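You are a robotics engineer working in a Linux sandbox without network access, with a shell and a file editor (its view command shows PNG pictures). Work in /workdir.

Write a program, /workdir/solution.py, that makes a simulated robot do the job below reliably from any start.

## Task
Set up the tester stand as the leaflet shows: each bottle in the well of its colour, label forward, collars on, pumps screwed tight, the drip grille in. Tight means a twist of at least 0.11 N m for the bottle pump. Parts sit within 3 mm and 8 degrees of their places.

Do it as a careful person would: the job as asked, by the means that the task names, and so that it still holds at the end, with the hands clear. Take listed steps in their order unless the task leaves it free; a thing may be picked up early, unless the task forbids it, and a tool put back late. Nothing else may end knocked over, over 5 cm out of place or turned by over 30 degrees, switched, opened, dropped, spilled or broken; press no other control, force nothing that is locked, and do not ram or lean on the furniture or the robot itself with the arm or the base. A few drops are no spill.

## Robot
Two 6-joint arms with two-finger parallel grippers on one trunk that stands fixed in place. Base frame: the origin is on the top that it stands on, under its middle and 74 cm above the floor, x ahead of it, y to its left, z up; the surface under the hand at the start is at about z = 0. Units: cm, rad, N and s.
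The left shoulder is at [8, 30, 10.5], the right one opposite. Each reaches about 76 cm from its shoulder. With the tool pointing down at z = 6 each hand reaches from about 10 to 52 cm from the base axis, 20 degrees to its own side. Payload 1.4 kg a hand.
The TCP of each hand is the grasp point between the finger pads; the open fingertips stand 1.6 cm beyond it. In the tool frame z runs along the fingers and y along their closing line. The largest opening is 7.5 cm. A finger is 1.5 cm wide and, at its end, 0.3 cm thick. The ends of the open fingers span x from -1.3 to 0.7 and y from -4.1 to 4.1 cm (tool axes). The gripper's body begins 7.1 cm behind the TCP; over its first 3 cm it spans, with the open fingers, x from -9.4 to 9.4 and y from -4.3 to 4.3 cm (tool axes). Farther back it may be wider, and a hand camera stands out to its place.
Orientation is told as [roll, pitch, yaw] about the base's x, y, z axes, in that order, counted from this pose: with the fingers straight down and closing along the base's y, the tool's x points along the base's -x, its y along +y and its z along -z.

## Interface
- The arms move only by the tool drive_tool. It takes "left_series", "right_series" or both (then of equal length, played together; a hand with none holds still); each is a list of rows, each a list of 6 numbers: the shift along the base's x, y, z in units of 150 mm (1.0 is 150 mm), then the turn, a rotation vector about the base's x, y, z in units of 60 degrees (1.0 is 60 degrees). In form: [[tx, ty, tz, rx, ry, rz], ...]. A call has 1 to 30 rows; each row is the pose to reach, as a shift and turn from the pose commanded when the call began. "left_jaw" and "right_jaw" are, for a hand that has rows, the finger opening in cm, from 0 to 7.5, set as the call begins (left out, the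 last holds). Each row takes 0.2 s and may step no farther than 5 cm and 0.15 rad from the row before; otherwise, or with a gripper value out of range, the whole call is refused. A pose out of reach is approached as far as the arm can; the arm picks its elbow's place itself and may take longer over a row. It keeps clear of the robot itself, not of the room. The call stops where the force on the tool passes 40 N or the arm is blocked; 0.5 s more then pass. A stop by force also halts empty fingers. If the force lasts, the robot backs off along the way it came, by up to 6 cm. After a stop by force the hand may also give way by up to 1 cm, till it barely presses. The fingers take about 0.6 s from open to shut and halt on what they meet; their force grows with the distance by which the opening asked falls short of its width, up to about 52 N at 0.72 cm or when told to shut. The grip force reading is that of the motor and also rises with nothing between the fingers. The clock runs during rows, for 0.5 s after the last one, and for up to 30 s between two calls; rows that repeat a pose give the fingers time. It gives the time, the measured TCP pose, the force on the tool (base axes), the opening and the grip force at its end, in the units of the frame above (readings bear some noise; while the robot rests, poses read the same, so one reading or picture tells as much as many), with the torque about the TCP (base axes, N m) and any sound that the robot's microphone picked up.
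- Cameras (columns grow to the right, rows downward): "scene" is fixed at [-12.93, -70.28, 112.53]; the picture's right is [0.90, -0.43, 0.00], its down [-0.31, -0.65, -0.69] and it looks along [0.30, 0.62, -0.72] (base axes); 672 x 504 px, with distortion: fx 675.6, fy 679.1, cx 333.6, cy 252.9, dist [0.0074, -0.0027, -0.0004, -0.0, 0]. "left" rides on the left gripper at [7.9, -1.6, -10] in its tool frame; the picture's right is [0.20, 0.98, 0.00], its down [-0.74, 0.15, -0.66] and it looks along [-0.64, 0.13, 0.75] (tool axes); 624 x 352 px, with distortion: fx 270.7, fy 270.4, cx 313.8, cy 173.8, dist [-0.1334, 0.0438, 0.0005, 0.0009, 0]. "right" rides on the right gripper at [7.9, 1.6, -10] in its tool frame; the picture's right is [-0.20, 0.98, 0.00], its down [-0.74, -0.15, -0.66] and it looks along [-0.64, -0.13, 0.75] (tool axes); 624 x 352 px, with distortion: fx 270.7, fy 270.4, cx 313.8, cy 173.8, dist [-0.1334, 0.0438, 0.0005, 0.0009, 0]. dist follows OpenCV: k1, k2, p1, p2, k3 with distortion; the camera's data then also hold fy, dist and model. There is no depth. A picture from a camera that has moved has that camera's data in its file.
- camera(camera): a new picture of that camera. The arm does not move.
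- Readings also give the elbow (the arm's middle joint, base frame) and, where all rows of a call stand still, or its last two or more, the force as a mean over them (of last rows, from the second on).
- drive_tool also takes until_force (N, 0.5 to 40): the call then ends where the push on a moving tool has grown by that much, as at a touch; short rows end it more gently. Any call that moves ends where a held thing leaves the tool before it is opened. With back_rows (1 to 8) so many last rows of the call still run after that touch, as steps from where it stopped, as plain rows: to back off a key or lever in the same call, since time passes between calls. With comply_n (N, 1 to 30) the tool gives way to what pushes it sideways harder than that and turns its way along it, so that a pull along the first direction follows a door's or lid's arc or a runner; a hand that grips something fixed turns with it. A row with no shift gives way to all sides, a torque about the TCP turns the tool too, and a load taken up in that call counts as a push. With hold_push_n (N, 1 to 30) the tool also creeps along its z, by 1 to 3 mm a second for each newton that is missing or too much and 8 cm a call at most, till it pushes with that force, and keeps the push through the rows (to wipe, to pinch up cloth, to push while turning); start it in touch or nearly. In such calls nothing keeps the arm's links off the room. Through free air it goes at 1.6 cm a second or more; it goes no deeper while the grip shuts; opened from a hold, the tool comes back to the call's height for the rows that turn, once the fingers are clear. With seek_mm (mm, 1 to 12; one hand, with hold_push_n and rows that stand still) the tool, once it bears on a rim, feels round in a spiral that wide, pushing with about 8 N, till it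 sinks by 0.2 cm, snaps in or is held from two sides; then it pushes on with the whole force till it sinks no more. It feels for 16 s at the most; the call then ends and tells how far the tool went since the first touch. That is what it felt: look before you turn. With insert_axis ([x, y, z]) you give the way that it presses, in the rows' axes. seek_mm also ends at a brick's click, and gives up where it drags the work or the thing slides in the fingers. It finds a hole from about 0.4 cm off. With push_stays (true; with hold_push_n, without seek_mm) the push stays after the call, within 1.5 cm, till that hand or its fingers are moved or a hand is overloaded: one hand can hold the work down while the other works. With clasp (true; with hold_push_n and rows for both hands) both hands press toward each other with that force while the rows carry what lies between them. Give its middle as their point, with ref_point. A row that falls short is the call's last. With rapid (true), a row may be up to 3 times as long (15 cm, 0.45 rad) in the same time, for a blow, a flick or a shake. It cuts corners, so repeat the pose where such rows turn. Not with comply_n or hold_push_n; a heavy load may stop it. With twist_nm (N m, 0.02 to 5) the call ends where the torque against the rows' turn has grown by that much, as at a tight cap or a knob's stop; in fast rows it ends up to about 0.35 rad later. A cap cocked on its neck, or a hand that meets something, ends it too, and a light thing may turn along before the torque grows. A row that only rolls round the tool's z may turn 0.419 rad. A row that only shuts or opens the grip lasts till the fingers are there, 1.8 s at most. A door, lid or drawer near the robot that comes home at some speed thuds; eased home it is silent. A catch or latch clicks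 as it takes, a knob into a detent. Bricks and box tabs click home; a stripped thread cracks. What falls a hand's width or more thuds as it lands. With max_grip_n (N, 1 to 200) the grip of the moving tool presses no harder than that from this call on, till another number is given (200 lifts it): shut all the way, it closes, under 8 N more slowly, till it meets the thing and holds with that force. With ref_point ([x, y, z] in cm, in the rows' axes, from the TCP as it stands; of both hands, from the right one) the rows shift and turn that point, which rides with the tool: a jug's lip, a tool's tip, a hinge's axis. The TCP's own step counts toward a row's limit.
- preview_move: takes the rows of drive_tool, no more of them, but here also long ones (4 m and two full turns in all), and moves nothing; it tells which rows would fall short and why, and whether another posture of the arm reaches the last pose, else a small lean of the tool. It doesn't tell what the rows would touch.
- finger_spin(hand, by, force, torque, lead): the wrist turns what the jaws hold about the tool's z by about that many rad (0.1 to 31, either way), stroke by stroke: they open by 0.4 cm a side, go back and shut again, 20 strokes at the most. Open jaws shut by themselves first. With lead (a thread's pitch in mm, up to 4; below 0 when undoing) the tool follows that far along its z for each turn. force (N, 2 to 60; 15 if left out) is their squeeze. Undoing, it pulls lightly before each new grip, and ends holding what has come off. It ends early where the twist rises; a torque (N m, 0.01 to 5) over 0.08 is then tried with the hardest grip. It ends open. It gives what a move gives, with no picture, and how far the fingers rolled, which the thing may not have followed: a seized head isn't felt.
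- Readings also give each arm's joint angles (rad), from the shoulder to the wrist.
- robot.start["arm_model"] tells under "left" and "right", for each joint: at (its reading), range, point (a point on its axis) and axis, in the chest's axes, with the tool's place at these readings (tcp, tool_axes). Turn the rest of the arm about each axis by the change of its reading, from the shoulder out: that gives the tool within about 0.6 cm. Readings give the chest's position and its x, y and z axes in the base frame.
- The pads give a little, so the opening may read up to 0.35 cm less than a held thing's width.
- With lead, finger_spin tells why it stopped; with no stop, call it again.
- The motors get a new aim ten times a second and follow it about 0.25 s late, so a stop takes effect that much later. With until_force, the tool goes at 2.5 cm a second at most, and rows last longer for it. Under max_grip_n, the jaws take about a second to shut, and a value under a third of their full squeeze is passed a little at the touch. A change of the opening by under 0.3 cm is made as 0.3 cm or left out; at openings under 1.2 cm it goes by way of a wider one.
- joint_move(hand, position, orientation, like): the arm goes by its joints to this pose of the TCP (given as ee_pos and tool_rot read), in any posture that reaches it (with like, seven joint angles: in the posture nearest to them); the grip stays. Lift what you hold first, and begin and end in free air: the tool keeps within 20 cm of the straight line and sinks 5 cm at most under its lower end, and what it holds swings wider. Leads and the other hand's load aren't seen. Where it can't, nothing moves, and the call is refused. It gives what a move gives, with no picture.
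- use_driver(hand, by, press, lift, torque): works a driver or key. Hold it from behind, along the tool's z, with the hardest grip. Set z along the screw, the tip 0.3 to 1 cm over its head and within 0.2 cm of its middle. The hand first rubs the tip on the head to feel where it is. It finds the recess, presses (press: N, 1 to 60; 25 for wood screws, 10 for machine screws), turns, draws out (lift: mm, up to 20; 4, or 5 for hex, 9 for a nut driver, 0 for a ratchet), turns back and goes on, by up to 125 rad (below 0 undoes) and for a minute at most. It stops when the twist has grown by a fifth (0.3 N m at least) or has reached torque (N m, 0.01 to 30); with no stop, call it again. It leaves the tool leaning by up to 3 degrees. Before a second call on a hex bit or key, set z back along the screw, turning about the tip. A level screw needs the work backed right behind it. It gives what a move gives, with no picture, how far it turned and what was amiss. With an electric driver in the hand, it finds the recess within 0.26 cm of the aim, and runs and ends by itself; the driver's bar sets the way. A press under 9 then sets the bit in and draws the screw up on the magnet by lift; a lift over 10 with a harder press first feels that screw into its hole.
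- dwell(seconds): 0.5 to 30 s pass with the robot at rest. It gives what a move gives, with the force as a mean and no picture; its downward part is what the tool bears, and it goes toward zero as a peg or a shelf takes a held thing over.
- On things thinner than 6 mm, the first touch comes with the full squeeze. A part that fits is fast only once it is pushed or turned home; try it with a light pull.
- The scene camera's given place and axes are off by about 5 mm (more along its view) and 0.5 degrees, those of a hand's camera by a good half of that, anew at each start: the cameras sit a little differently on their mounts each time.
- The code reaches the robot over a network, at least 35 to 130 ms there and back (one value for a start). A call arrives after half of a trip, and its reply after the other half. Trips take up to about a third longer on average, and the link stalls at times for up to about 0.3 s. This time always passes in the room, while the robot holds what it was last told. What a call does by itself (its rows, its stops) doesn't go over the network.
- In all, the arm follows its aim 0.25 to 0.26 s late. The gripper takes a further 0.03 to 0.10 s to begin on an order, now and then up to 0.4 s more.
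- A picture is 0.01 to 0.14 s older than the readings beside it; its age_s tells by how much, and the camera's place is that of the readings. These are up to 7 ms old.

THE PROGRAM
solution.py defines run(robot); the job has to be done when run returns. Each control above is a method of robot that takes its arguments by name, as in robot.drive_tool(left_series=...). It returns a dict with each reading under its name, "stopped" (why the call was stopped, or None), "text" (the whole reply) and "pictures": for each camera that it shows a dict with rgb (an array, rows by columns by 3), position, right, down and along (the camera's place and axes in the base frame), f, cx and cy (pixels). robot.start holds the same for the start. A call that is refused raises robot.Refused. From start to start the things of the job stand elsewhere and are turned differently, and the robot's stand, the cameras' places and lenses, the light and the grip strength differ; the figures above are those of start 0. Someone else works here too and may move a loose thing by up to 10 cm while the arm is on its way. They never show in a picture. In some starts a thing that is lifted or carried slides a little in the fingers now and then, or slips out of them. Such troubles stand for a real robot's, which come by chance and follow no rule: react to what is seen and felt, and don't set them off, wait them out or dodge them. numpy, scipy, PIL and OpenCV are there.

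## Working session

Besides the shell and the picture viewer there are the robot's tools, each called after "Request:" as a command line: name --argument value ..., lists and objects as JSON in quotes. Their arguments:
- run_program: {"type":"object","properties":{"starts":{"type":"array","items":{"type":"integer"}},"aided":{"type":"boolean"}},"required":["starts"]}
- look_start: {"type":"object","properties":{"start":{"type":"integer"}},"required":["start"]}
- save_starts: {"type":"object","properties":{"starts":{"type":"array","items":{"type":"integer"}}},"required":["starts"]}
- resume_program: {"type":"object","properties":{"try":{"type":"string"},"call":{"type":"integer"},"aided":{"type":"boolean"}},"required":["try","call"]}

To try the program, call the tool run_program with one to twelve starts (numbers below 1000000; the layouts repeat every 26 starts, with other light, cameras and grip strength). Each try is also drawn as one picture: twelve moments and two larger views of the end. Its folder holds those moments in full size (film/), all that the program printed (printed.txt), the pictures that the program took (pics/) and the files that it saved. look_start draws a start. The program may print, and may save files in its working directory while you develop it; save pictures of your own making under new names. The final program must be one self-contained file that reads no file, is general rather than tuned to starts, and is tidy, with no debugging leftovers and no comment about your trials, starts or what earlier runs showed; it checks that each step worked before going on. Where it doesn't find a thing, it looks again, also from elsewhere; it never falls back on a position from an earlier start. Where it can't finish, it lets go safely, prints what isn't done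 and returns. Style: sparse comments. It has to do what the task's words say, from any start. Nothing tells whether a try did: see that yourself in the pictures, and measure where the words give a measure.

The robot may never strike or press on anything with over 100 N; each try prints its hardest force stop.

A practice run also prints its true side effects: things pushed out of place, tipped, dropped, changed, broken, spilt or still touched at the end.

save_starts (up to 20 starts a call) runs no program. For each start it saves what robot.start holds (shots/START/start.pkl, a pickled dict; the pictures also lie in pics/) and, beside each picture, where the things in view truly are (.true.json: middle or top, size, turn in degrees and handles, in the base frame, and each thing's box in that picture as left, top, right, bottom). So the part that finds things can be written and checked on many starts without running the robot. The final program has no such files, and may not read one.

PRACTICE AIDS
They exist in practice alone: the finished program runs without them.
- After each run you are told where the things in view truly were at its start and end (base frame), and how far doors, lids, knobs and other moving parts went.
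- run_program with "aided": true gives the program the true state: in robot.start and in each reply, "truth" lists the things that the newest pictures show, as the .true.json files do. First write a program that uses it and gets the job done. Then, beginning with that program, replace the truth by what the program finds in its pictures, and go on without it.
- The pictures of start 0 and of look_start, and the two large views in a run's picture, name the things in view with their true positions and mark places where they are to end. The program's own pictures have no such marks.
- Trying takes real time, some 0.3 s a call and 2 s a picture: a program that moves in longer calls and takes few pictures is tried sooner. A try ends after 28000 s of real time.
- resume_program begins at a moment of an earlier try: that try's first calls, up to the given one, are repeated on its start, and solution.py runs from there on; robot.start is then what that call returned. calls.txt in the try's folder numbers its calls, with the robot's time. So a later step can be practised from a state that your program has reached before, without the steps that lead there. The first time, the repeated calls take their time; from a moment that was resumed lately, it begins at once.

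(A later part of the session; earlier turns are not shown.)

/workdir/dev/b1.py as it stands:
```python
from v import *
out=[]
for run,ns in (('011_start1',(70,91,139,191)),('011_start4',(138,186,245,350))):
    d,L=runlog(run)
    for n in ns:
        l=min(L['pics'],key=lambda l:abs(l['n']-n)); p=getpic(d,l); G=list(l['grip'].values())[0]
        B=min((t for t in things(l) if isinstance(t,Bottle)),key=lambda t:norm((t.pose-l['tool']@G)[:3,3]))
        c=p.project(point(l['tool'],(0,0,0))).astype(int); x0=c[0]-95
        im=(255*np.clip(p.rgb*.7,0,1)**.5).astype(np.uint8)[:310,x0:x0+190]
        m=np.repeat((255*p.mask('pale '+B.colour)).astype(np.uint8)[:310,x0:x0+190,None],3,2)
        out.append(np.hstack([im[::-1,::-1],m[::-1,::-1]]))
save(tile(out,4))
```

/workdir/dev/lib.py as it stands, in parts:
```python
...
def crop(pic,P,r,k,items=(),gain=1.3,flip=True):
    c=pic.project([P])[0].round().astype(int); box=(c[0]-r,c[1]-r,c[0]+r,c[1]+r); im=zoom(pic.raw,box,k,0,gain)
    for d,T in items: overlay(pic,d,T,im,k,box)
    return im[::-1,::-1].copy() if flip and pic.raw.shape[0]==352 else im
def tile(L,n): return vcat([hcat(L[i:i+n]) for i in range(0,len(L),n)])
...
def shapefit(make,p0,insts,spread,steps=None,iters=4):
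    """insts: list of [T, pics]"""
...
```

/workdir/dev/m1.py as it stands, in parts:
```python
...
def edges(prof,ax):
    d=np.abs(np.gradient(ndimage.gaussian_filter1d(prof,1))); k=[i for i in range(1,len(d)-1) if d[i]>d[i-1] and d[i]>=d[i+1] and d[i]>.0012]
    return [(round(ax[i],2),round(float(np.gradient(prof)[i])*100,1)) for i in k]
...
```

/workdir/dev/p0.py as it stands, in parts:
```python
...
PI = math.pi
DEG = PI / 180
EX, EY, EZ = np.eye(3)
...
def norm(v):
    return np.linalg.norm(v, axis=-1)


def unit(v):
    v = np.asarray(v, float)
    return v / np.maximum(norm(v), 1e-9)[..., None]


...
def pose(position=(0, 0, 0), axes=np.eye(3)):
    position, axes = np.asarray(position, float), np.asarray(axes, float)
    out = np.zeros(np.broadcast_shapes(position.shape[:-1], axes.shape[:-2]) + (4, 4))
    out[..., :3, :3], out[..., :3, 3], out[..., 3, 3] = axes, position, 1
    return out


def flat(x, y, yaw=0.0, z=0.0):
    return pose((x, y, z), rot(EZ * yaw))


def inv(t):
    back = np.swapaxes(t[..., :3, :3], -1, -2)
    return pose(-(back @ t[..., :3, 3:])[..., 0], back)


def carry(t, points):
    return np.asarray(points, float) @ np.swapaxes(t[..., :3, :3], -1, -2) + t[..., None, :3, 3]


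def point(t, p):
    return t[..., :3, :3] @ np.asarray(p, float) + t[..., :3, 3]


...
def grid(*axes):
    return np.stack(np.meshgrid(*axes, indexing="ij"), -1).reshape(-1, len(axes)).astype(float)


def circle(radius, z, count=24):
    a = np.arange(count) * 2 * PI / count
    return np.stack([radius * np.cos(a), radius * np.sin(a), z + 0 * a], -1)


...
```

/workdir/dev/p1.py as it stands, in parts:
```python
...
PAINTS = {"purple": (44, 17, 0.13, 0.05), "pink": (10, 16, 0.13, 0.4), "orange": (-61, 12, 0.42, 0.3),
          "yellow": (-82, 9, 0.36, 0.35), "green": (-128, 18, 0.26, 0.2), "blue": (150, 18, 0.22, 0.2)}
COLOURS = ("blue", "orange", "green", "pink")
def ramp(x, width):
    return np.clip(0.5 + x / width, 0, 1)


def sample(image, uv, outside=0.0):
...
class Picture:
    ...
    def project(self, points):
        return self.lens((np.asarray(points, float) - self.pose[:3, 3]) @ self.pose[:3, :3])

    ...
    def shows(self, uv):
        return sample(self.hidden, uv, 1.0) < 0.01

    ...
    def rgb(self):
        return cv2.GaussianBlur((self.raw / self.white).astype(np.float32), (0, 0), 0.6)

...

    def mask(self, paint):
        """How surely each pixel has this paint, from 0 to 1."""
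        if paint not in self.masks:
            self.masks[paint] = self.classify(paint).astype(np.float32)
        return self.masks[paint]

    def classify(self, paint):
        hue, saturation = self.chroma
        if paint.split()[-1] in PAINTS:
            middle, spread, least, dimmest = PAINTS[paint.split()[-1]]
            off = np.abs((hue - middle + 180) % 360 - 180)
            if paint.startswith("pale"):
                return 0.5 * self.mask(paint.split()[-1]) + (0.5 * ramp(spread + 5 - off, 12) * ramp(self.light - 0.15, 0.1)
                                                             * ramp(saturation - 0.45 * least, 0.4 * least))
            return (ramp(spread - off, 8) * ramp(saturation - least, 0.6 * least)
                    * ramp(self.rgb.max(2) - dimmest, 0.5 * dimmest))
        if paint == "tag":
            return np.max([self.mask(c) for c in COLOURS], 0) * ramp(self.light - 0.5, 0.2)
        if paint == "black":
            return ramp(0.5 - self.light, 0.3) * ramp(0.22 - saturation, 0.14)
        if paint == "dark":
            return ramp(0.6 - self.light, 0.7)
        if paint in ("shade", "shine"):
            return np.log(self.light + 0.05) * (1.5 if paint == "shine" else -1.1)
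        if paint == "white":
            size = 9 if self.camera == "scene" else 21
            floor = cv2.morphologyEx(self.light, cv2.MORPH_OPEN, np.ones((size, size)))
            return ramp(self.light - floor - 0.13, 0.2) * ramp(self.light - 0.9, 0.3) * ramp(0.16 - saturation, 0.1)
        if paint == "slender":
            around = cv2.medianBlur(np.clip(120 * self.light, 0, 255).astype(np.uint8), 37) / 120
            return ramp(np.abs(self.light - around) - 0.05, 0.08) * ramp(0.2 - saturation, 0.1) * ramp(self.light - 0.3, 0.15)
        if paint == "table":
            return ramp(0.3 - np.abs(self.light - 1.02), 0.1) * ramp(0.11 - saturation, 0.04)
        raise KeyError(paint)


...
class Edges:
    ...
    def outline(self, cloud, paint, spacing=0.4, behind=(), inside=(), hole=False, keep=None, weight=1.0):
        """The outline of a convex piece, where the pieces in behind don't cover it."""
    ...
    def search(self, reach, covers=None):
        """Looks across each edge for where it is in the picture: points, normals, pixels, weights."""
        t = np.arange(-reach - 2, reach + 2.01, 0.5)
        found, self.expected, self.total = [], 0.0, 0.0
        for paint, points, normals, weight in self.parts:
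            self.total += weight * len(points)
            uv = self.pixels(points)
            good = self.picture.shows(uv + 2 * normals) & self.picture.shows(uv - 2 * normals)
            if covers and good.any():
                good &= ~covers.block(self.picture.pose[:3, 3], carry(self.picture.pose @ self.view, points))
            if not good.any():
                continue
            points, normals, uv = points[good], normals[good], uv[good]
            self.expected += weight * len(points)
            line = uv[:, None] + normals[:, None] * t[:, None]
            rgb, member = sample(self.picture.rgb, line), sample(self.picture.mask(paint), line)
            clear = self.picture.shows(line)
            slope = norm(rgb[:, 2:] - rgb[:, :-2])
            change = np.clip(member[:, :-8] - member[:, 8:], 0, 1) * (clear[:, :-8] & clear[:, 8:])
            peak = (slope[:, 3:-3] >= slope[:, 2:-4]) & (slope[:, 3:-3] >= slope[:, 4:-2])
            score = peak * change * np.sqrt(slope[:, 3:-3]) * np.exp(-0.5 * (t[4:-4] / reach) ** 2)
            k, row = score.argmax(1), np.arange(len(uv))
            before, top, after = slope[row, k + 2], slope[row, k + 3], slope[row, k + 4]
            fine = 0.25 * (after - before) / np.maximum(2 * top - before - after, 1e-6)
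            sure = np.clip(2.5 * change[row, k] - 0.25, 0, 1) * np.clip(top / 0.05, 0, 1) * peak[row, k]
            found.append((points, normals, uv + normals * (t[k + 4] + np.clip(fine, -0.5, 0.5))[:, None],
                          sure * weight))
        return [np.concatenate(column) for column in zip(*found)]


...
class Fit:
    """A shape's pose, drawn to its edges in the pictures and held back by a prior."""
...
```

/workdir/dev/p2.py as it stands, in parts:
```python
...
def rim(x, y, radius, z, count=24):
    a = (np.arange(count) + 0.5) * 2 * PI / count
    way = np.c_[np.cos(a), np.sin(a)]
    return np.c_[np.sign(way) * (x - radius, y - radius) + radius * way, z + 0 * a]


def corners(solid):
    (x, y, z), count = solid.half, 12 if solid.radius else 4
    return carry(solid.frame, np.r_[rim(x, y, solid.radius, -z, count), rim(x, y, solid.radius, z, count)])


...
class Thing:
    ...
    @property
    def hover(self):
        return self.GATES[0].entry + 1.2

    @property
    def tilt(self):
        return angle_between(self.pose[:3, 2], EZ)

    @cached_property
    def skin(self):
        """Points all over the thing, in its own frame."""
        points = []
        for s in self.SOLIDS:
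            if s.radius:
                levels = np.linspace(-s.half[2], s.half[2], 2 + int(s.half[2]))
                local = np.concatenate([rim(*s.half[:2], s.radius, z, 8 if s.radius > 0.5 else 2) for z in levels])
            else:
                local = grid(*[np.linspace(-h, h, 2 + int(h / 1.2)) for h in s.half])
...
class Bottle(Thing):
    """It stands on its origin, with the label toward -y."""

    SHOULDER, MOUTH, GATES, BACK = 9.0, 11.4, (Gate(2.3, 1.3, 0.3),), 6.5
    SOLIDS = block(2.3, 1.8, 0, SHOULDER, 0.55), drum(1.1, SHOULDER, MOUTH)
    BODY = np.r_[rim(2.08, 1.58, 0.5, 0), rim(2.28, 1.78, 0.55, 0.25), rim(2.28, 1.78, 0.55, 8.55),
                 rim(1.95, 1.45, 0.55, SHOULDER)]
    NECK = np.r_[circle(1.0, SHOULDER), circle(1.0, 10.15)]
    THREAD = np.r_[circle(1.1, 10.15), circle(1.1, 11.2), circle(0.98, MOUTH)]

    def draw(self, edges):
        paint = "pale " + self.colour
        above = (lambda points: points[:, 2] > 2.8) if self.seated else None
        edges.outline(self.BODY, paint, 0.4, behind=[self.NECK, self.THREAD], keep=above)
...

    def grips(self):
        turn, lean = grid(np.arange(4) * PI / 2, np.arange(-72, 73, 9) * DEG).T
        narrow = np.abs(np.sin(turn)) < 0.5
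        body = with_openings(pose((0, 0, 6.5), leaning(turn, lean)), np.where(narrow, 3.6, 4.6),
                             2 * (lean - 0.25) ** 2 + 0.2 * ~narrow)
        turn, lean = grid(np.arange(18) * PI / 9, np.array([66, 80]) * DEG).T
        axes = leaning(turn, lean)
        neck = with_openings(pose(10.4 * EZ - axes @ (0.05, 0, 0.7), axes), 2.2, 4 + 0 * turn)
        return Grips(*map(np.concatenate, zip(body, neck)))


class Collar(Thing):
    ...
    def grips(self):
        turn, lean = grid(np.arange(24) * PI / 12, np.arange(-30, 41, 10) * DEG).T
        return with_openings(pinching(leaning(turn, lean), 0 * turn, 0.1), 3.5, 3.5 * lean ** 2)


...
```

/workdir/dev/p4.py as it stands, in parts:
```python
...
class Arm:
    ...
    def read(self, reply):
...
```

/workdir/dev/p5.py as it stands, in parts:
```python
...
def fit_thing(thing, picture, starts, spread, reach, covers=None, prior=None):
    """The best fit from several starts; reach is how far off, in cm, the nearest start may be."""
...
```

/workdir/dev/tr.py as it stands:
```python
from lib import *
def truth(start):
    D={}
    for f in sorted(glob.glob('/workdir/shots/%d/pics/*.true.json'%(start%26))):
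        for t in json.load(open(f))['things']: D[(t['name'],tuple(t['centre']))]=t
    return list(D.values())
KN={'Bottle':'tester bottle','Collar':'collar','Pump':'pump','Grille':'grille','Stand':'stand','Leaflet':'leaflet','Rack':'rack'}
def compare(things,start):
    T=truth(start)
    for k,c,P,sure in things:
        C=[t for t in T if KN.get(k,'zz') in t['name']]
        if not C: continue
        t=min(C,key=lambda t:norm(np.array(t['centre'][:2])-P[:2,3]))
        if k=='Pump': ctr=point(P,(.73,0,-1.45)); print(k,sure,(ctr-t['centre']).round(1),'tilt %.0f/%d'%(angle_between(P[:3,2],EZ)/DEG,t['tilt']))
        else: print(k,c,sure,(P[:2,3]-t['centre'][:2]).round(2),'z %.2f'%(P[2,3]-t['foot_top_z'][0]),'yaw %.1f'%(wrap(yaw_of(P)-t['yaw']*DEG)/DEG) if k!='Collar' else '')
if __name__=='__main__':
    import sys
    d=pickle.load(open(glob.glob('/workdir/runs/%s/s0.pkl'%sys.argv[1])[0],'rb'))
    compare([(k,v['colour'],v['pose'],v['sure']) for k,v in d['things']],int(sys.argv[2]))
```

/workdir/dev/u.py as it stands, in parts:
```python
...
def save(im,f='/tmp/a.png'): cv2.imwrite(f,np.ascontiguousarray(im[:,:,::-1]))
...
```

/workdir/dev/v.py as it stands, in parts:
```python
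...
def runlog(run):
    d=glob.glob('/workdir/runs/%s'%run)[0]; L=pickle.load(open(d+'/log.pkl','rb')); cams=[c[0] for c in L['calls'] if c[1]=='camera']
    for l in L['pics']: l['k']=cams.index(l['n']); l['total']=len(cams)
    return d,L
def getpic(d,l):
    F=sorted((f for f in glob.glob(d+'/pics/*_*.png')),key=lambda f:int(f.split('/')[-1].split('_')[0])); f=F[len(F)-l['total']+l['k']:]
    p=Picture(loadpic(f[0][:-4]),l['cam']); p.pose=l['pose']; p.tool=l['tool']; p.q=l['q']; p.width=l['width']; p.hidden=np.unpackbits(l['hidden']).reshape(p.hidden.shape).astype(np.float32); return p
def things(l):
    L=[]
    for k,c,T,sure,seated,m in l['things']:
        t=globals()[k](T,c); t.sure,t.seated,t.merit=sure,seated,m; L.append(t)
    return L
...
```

View /tmp/a.png

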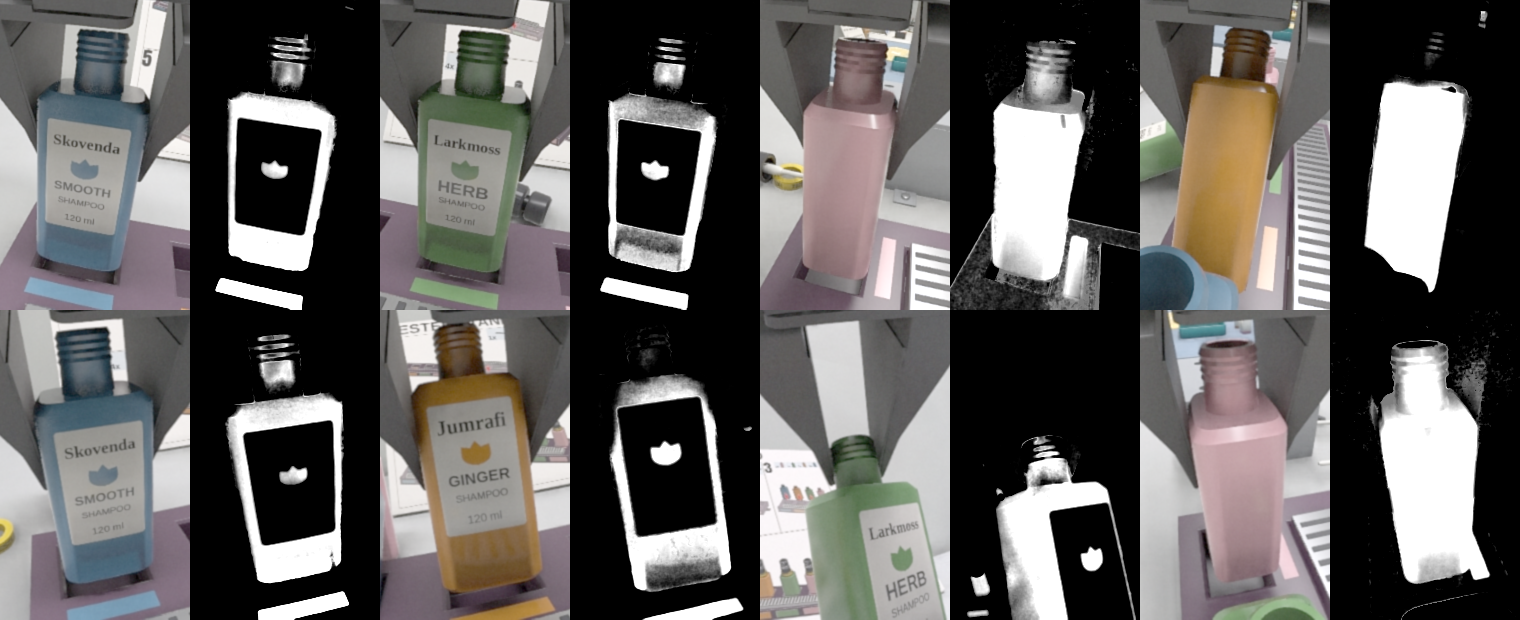

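```bash
cd /workdir/dev; cat > ed.py <<'EOF'
def sub(f,a,b,n=1):
    s=open(f).read(); assert a in s,(f,a); open(f,'w').write(s.replace(a,b) if n==0 else s.replace(a,b,n))
def between(f,a,b,new):
    s=open(f).read(); i=s.index(a); j=s.index(b,i) if b else len(s); open(f,'w').write(s[:i]+new+s[j:])
EOF
python - <<'EOF'
from ed import *
between('p1.py','    @cached_property\n    def chroma','    def mask(self, paint)','''    def tint(self, haze):
        """Hue and saturation; more haze leaves dark pixels less of their colour."""
        log = np.log(cv2.GaussianBlur(self.rgb, (0, 0), 0.5) + haze)
        a, b = log[..., 0] - log[..., 1], log[..., 2] - log[..., 1]
        return np.arctan2(b, a) / DEG, np.hypot(a, b)

    @cached_property
    def chroma(self):
        return self.tint(0.046)

''')
between('p1.py','        hue, saturation = self.chroma\n        if paint.split','        if paint == "tag"','''        hue, saturation = self.tint(0.012) if paint.startswith("any") else self.chroma
        if paint.split()[-1] in PAINTS:
            middle, spread, least, dimmest = PAINTS[paint.split()[-1]]
            off = np.abs((hue - middle + 180) % 360 - 180)
            pure = ramp(spread - off, 8) * ramp(saturation - least, 0.6 * least)
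            if paint.startswith("any"):
                return 0.5 * pure + 0.5 * ramp(spread + 6 - off, 12) * ramp(saturation - 0.45 * least - 0.008 / (self.light + 0.01), 0.4 * least)
            return pure * ramp(self.rgb.max(2) - dimmest, 0.5 * dimmest)
''')
sub('p2.py','"pale "','"any "')
sub('b1.py',"'pale '","'any '")
EOF
python b1.py
cat > b2.py <<'EOF'
from v import *
I=[]
for run in ('011_start1','011_start4'):
    d,L=runlog(run)
    for l in L['pics']:
        if l['cam']=='scene' or l['grip'] or l['n']>130: continue
        for B in things(l):
            if isinstance(B,Bottle) and B.sure and not B.seated:
                e=point(inv(B.pose),l['pose'][:3,3])
                if e[1]<-9 and norm(e)<24 and abs(e[0])<-e[1]*.8:
                    p=getpic(d,l)
                    if p.shows(p.project(carry(B.pose,B.skin))).mean()>.75: I.append((B,p)); print(run,l['n'],B,e.round())
for col in COLOURS:
  def make(P):
    def draw(e):
        b=Bottle(np.eye(4),col); b.draw(e); e.outline(grid([-P['w'],P['w']],[-1.81],[P['lo'],P['hi']]),'any '+col,.3,hole=True)
    return draw
  J=[[B.pose,[p]] for B,p in I if B.colour==col]
  if J: shapefit(make,dict(w=1.7,lo=1.9,hi=7.2),J,(.5,.5,.5,.02,.02,.1))
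EOF
python b2.py
```

```text
011_start1 62 blue bottle [  2. -15.  17.]
011_start1 64 blue bottle [  2. -13.  14.]
011_start1 83 green bottle [  2. -15.  17.]
011_start1 85 green bottle [  1. -13.  14.]
011_start4 124 blue bottle [ -1. -17.  14.]
011_start4 130 blue bottle [ -2. -15.  17.]
{'w': 1.7, 'lo': 1.9, 'hi': 7.199} sd [0.007 0.3   0.3  ] q [0.72 0.54 0.34 0.71]
{'w': 1.69, 'lo': 1.9, 'hi': 7.199} sd [0.009 0.3   0.3  ] q [0.73 0.56]
```

View /tmp/a.png

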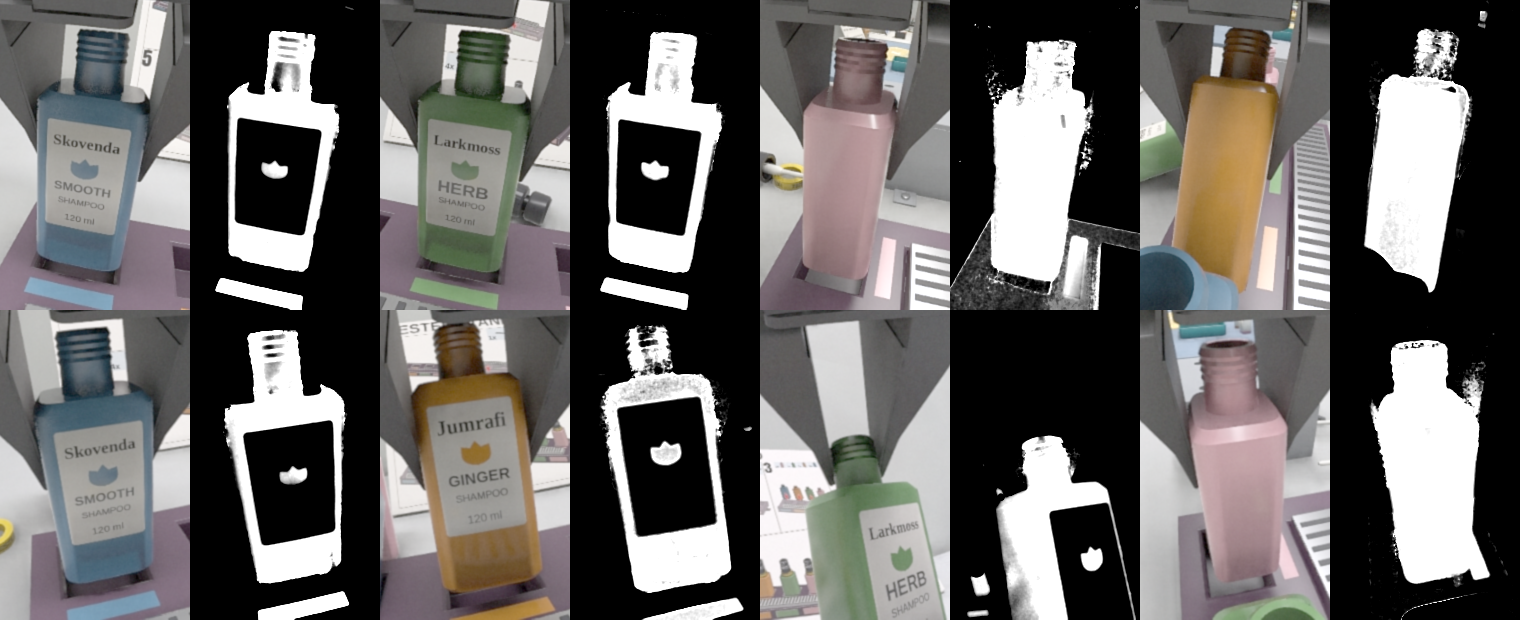

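```bash
cd /workdir/dev; cat > b3.py <<'EOF'
exec(open('b2.py').read().split('for col in')[0].replace("; print(run,l['n'],B,e.round())",""))
out=[]
for B,p in I:
    f=Fit(B.draw,B.pose,[p],(.5,.5,.5,.02,.02,.1),(6,4,2,2)); zs=np.arange(0,9,.02)
    m=sample(p.mask('any '+B.colour),p.project(carry(f.pose,grid([-1.4,1.4],[-1.8],zs)))).reshape(2,-1).mean(0)<.5
    k=np.flatnonzero(m&(zs>1)&(zs<8.2)); print(B,'q %.2f'%f.quality,zs[k[0]],zs[k[-1]],f.pose[2])
    out.append(crop(p,point(f.pose,(0,0,6.5)),112,2.4,[(B.draw,f.pose)],1.6))
save(tile(out[:6],3))
EOF
python b3.py
```

```text
blue bottle q 0.80 2.52 7.92 [-0.013 -0.014  1.     0.069]
blue bottle q 0.57 2.7600000000000002 8.18 [-0.017  0.009  1.    -0.244]
green bottle q 0.83 2.64 7.92 [-0.006 -0.009  1.     0.052]
green bottle q 0.59 2.6 7.86 [-0.009 -0.018  1.     0.063]Traceback (most recent call last):
  File "/workdir/dev/b3.py", line 6, in <module>
    k=np.flatnonzero(m&(zs>1)&(zs<8.2)); print(B,'q %.2f'%f.quality,zs[k[0]],zs[k[-1]],f.pose[2])
                                                                       ~^^^
IndexError: index 0 is out of bounds for axis 0 with size 0
```

View /tmp/a.png

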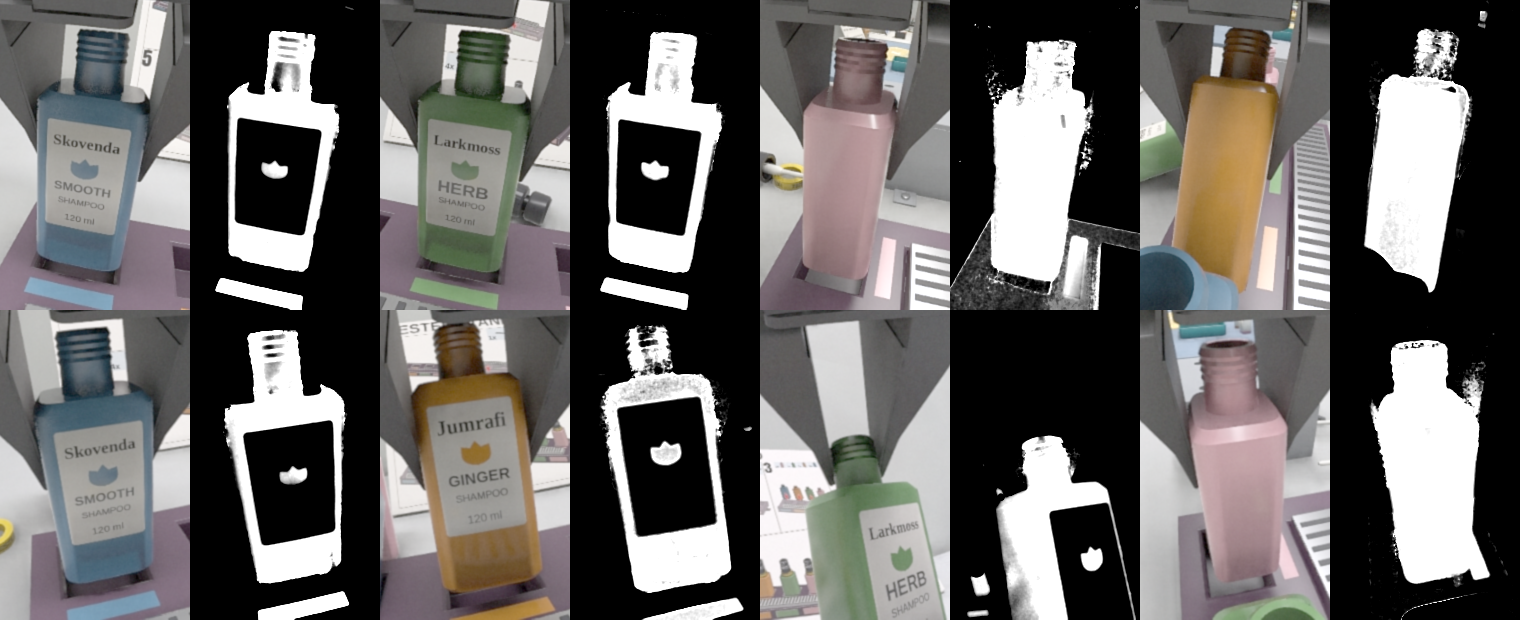

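```bash
cd /workdir/dev; sed -i "s/; print(B,'q %.2f'%f.quality,zs\[k\[0\]\],zs\[k\[-1\]\],f.pose\[2\])//" b3.py; sed -i "s/112,2.4/115,2.3/" b3.py; python b3.py
```

```text
(no output)
```

View /tmp/a.png

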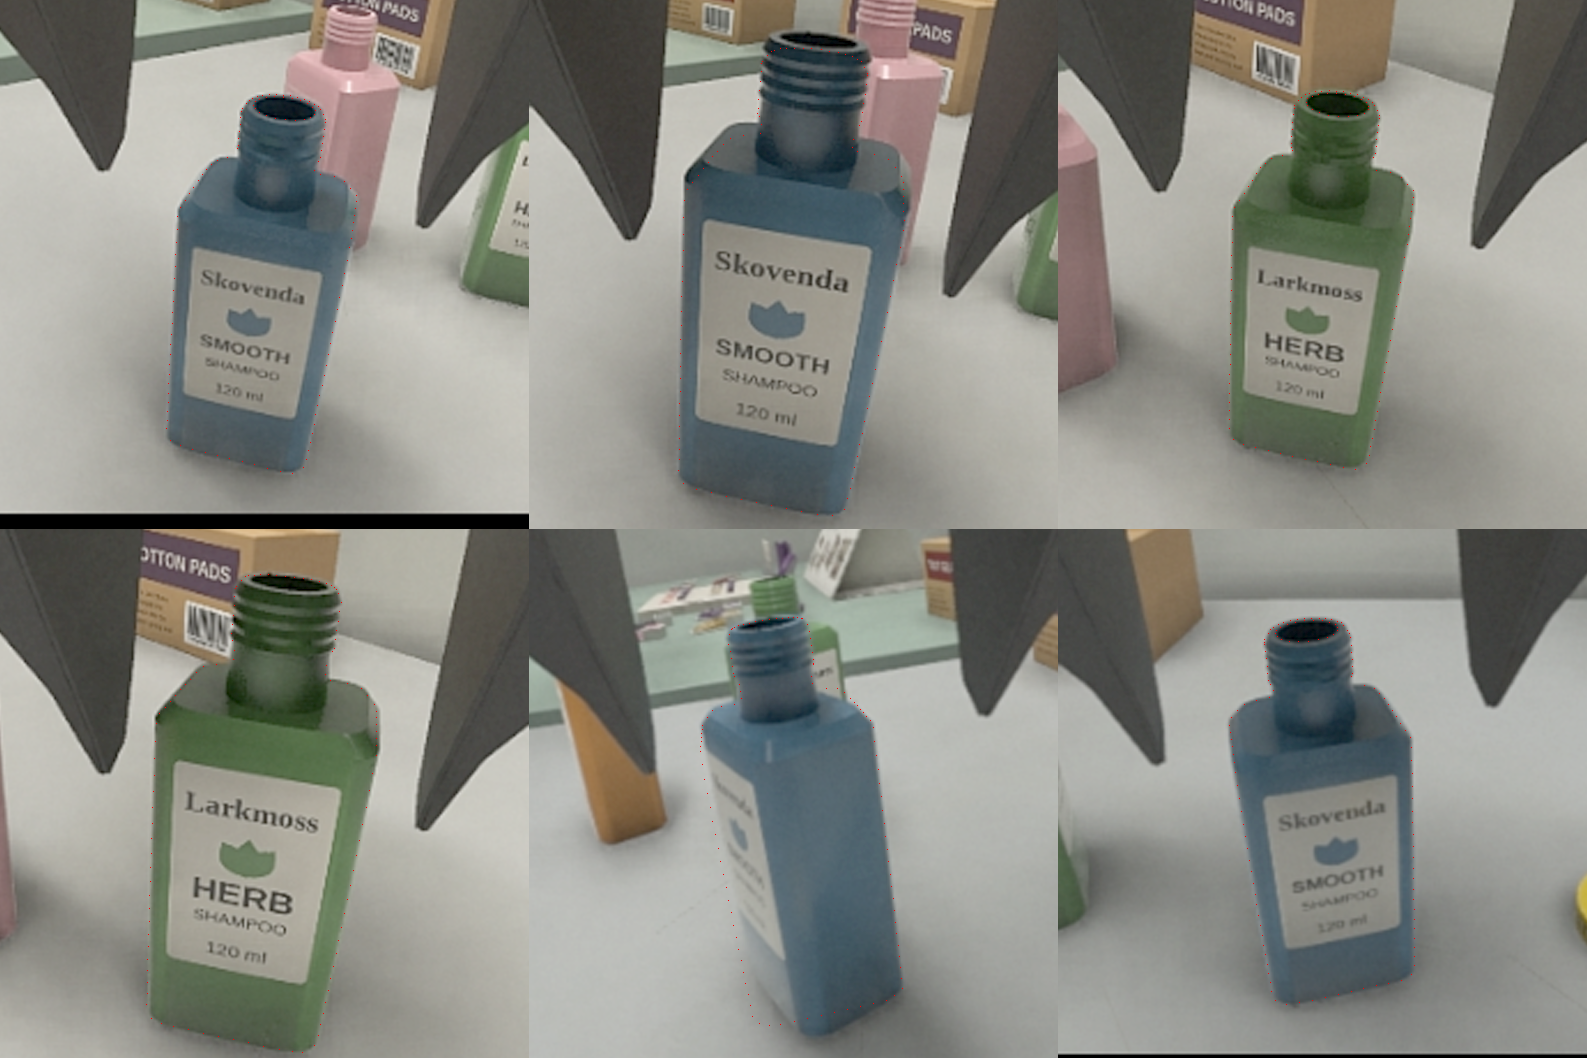

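```bash
cd /workdir/dev; cat > b4.py <<'EOF'
from v import *
I=[]
for run in ('011_start1','011_start4'):
    d,L=runlog(run)
    for l in L['pics']:
        if l['cam']=='scene' or l['n'] in(124,126) or 89<l['n']<104 or 188<l['n']<216 or l['grip']: continue
        for B in things(l):
            if isinstance(B,Bottle) and B.sure and not B.seated:
                e=point(inv(B.pose),l['pose'][:3,3])
                if norm(e-5*EZ)<21:
                    p=getpic(d,l)
                    if p.shows(p.project(carry(B.pose,B.skin))).mean()>.7:
                        f=Fit(B.draw,B.pose,[p],(.5,.5,.5,.02,.02,.1),(6,4,2,2))
                        if f.quality>.5: B.pose=f.pose; I.append((B,p))
print(len(I))
def octo(x,y,c,z): return np.r_[grid([-x,x],[c-y,y-c],[z]),grid([c-x,x-c],[-y,y],[z])]
def make(P):
    def draw(e):
        paint=e.picture.paint
        BODY=np.r_[octo(2.3-P['fi'],P['b']-P['fi'],P['c'],0),octo(2.3,P['b'],P['c'],P['fz']),octo(2.3,P['b'],P['c'],P['sz']),octo(2.3-P['si'],P['b']-P['si'],P['sc'],P['top'])]
        NECK=np.r_[circle(P['nr'],9),circle(P['nr'],10.15)]; TH=np.r_[circle(P['tr'],P['t0']),circle(P['tr'],11.2),circle(P['mr'],11.4)]
        e.outline(BODY,paint,.25,behind=[NECK,TH]); e.outline(TH,paint,.15,behind=[BODY,NECK]); e.outline(NECK,paint,.15,behind=[BODY,TH])
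        if unit(e.eye-11.4*EZ)[2]>.3: e.outline(circle(P['bore'],11.4),'shade',.25)
        if unit(e.eye-5*EZ)[1]<-.4: e.outline(grid([-P['w'],P['w']],[-P['b']],[P['lo'],P['hi']]),paint,.3,hole=True)
    return draw
for B,p in I: p.paint='any '+B.colour
I=[(B,p) for B,p in I if p.paint=='any '+B.colour]
J=[[B.pose,[p]] for B,p in I]
P=shapefit(make,dict(b=1.8,c=.4,fi=.15,fz=.2,sz=8.55,si=.35,sc=.3,top=9.,nr=1.,tr=1.1,t0=10.15,mr=.98,bore=.8,w=1.7,lo=2.6,hi=7.9),J,(.5,.5,.5,.02,.02,.1),iters=5)
print([j[0][2,3].round(2) for j in J])
EOF
python b4.py
```

```text
23
{'b': 1.784, 'c': 0.441, 'fi': 0.141, 'fz': -0.18, 'sz': 8.591, 'si': 0.231, 'sc': 0.42, 'top': 8.897, 'nr': 1.066, 'tr': 1.1, 't0': 10.119, 'mr': 0.964, 'bore': 0.815, 'w': 1.728, 'lo': 2.375, 'hi': 7.851} sd [0.005 0.012 0.3   0.025 0.013 0.029 0.054 0.013 0.008 0.004 0.182 0.009 0.006 0.004 0.018 0.012] q [0.52 0.48 0.85 0.65 0.87 0.75 0.74 0.87 0.7  0.74 0.66 0.61 0.86 0.71 0.78 0.75 0.64 0.79 0.61 0.52 0.84 0.86 0.75]
[np.float64(-0.02), np.float64(-0.04), np.float64(0.02), np.float64(0.07), np.float64(-0.0), np.float64(0.04), np.float64(0.25), np.float64(0.14), np.float64(0.12), np.float64(-0.07), np.float64(0.08), np.float64(-0.03), np.float64(0.03), np.float64(0.08), np.float64(0.38), np.float64(0.41), np.float64(0.4), np.float64(0.41), np.float64(-0.14), np.float64(0.02), np.float64(0.52), np.float64(0.33), np.float64(0.42)]
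```

```bash
cd /workdir/dev; sed -i "s/octo(2.3-P\['fi'\],P\['b'\]-P\['fi'\],P\['c'\],0),octo(2.3,P\['b'\],P\['c'\],P\['fz'\]),octo(2.3,/octo(P['a']-P['fi'],P['b']-P['fi'],P['c'],0),octo(P['a'],P['b'],P['c'],.2),octo(P['a'],/; s/octo(2.3-P\['si'\]/octo(P['a']-P['si']/; s/fi=.15,fz=.2/fi=.05,a=2.3/; s/lo=2.6/lo=2.5/" b4.py; cat >> b4.py <<'EOF'
save(tile([crop(j[1][0],point(j[0],(0,0,6.0)),115,2.3,[(make(P),j[0])],1.6) for j in [J[k] for k in (0,1,11,19)]],4))
EOF
python b4.py
```

```text
23
{'b': 1.741, 'c': 0.434, 'fi': 0.003, 'a': 2.25, 'sz': 8.641, 'si': 0.248, 'sc': 0.393, 'top': 8.96, 'nr': 1.04, 'tr': 1.076, 't0': 10.188, 'mr': 0.937, 'bore': 0.792, 'w': 1.693, 'lo': 2.547, 'hi': 7.937} sd [0.007 0.015 0.014 0.006 0.014 0.029 0.056 0.013 0.008 0.004 0.268 0.01  0.006 0.005 0.019 0.013] q [0.52 0.47 0.86 0.67 0.88 0.76 0.82 0.88 0.7  0.74 0.67 0.6  0.87 0.73 0.81 0.76 0.75 0.76 0.62 0.52 0.83 0.86 0.75]
[np.float64(0.2), np.float64(0.24), np.float64(0.15), np.float64(0.15), np.float64(0.12), np.float64(0.09), np.float64(0.29), np.float64(0.28), np.float64(0.17), np.float64(0.11), np.float64(0.17), np.float64(0.09), np.float64(0.15), np.float64(0.12), np.float64(0.39), np.float64(0.39), np.float64(0.35), np.float64(0.34), np.float64(0.09), np.float64(0.09), np.float64(0.67), np.float64(0.51), np.float64(0.53)]
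```

```bash
cd /workdir/dev; cp p1.py /tmp/p1.bak; sed -i 's/rgb, member = sample(self.picture.rgb, line), /rgb, member = sample(self.picture.rgb ** 2.2, line), /; s/np.clip(top \/ 0.05, 0, 1)/np.clip(top \/ 0.005, 0, 1)/' p1.py; cp /tmp/a.png /tmp/b.png; python b4.py | head -2; cp /tmp/p1.bak p1.py
```

```text
23
{'b': 1.736, 'c': 0.416, 'fi': 0.037, 'a': 2.245, 'sz': 8.67, 'si': 0.256, 'sc': 0.4, 'top': 8.978, 'nr': 1.052, 'tr': 1.082, 't0': 10.134, 'mr': 0.944, 'bore': 0.815, 'w': 1.672, 'lo': 2.602, 'hi': 7.944} sd [0.007 0.014 0.016 0.007 0.014 0.028 0.049 0.014 0.008 0.004 0.166 0.01  0.007 0.005 0.02  0.014] q [0.46 0.47 0.84 0.62 0.88 0.75 0.87 0.9  0.7  0.73 0.66 0.61 0.85 0.7  0.84 0.72 0.76 0.79 0.62 0.52 0.84 0.86 0.74]
```

View /tmp/b.png

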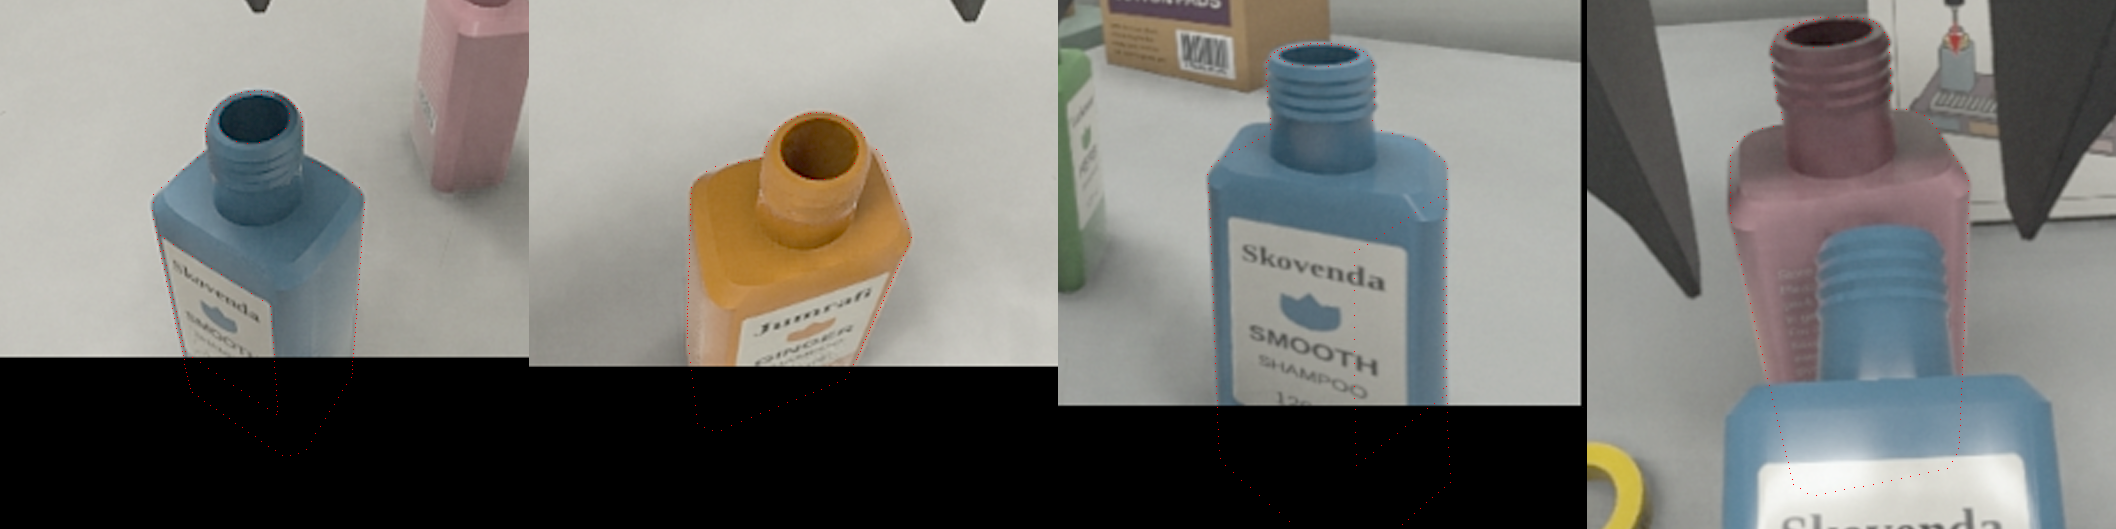

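```bash
cd /workdir/dev; python - <<'EOF'
from tr import *
print([t for t in truth(4) if 'blue tester' in t['name']][0])
from ed import *
between('p2.py','    BODY = np.r_[rim(2.08','    def grips(self):\n        turn, lean = grid(np.arange(4)','''    BODY = np.r_[octagon(2.28, 1.78, 0), octagon(2.28, 1.78, 8.63), octagon(2.03, 1.53, SHOULDER - 0.02)]
    NECK = np.r_[circle(1.05, SHOULDER), circle(1.05, 10.15)]
    THREAD = np.r_[circle(1.09, 10.15), circle(1.09, 11.2), circle(0.95, MOUTH)]
    LABEL = grid([-1.7, 1.7], [-1.78], [2.55, 7.93])

    def draw(self, edges):
        paint, facing = "any " + self.colour, unit(edges.eye - np.outer([5, self.SHOULDER, self.MOUTH], EZ))

        def plain(points):
            return ((points[:, 2] > 2.8) | (not self.seated)) & ((points[:, 2] < 8.9) | (abs(facing[1, 2] - 0.15) > 0.15))

        edges.outline(self.BODY, paint, 0.35, behind=[self.NECK, self.THREAD], keep=plain)
        edges.outline(self.THREAD, paint, 0.2, behind=[self.BODY, self.NECK])
        edges.outline(self.NECK, paint, 0.2, behind=[self.BODY, self.THREAD])
        if facing[0, 1] < -0.3:
            edges.outline(self.LABEL, paint, 0.5, hole=True, keep=plain)
        if facing[2, 2] > 0.3 and norm(edges.eye) < 60:
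            edges.outline(circle(0.8, self.MOUTH), "shade", 0.25)

    def variants(self, place):
        return [place @ flat(0, 0, yaw) for yaw in np.arange(1, 10) * PI / 5]

''')
sub('p2.py','def corners(solid):','''def octagon(x, y, z, chamfer=0.44):
    return np.r_[grid([-x, x], [chamfer - y, y - chamfer], [z]), grid([chamfer - x, x - chamfer], [-y, y], [z])]


def corners(solid):''')
sub('b4.py',"f=Fit(B.draw,B.pose,[p],(.5,.5,.5,.02,.02,.1),(6,4,2,2))\n                        if f.quality>.5:","f=fit_thing(B,p,[B.pose],(.5,.5,.5,.02,.02,.2),.5)\n                        if f.quality>.65 and p.shows(p.project(carry(f.pose,grid([0],[-1.8,1.8],[0,11.4])))).all():")
sub('b4.py',"norm(e-5*EZ)<21","norm(e-5*EZ)<26")
sub('b4.py',"(0,1,11,19)","(0,1,3,-1)")
EOF
python b4.py
```

```text
{'name': 'blue tester bottle', 'centre': [41.4, 3.0, 5.7], 'size': [4.6, 3.6, 11.4], 'yaw': -67.0, 'tilt': 0, 'foot_top_z': [0.0, 11.4], 'box': [192, 234, 224, 271]}
20
{'b': 1.746, 'c': 0.477, 'fi': -0.01, 'a': 2.256, 'sz': 8.634, 'si': 0.258, 'sc': 0.382, 'top': 8.959, 'nr': 1.037, 'tr': 1.078, 't0': 10.215, 'mr': 0.927, 'bore': 0.787, 'w': 1.693, 'lo': 2.525, 'hi': 7.915} sd [0.007 0.014 0.013 0.006 0.015 0.039 0.059 0.02  0.009 0.004 0.052 0.011 0.005 0.005 0.018 0.014] q [0.92 0.78 0.87 0.89 0.77 0.89 0.88 0.71 0.74 0.69 0.81 0.79 0.88 0.73 0.8  0.81 0.73 0.83 0.87 0.74]
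[np.float64(-0.08), np.float64(-0.05), np.float64(0.15), np.float64(0.13), np.float64(0.1), np.float64(0.41), np.float64(0.27), np.float64(0.18), np.float64(0.15), np.float64(0.17), np.float64(0.12), np.float64(-0.31), np.float64(0.15), np.float64(0.13), np.float64(0.1), np.float64(0.39), np.float64(0.4), np.float64(0.68), np.float64(0.54), np.float64(0.55)]
```

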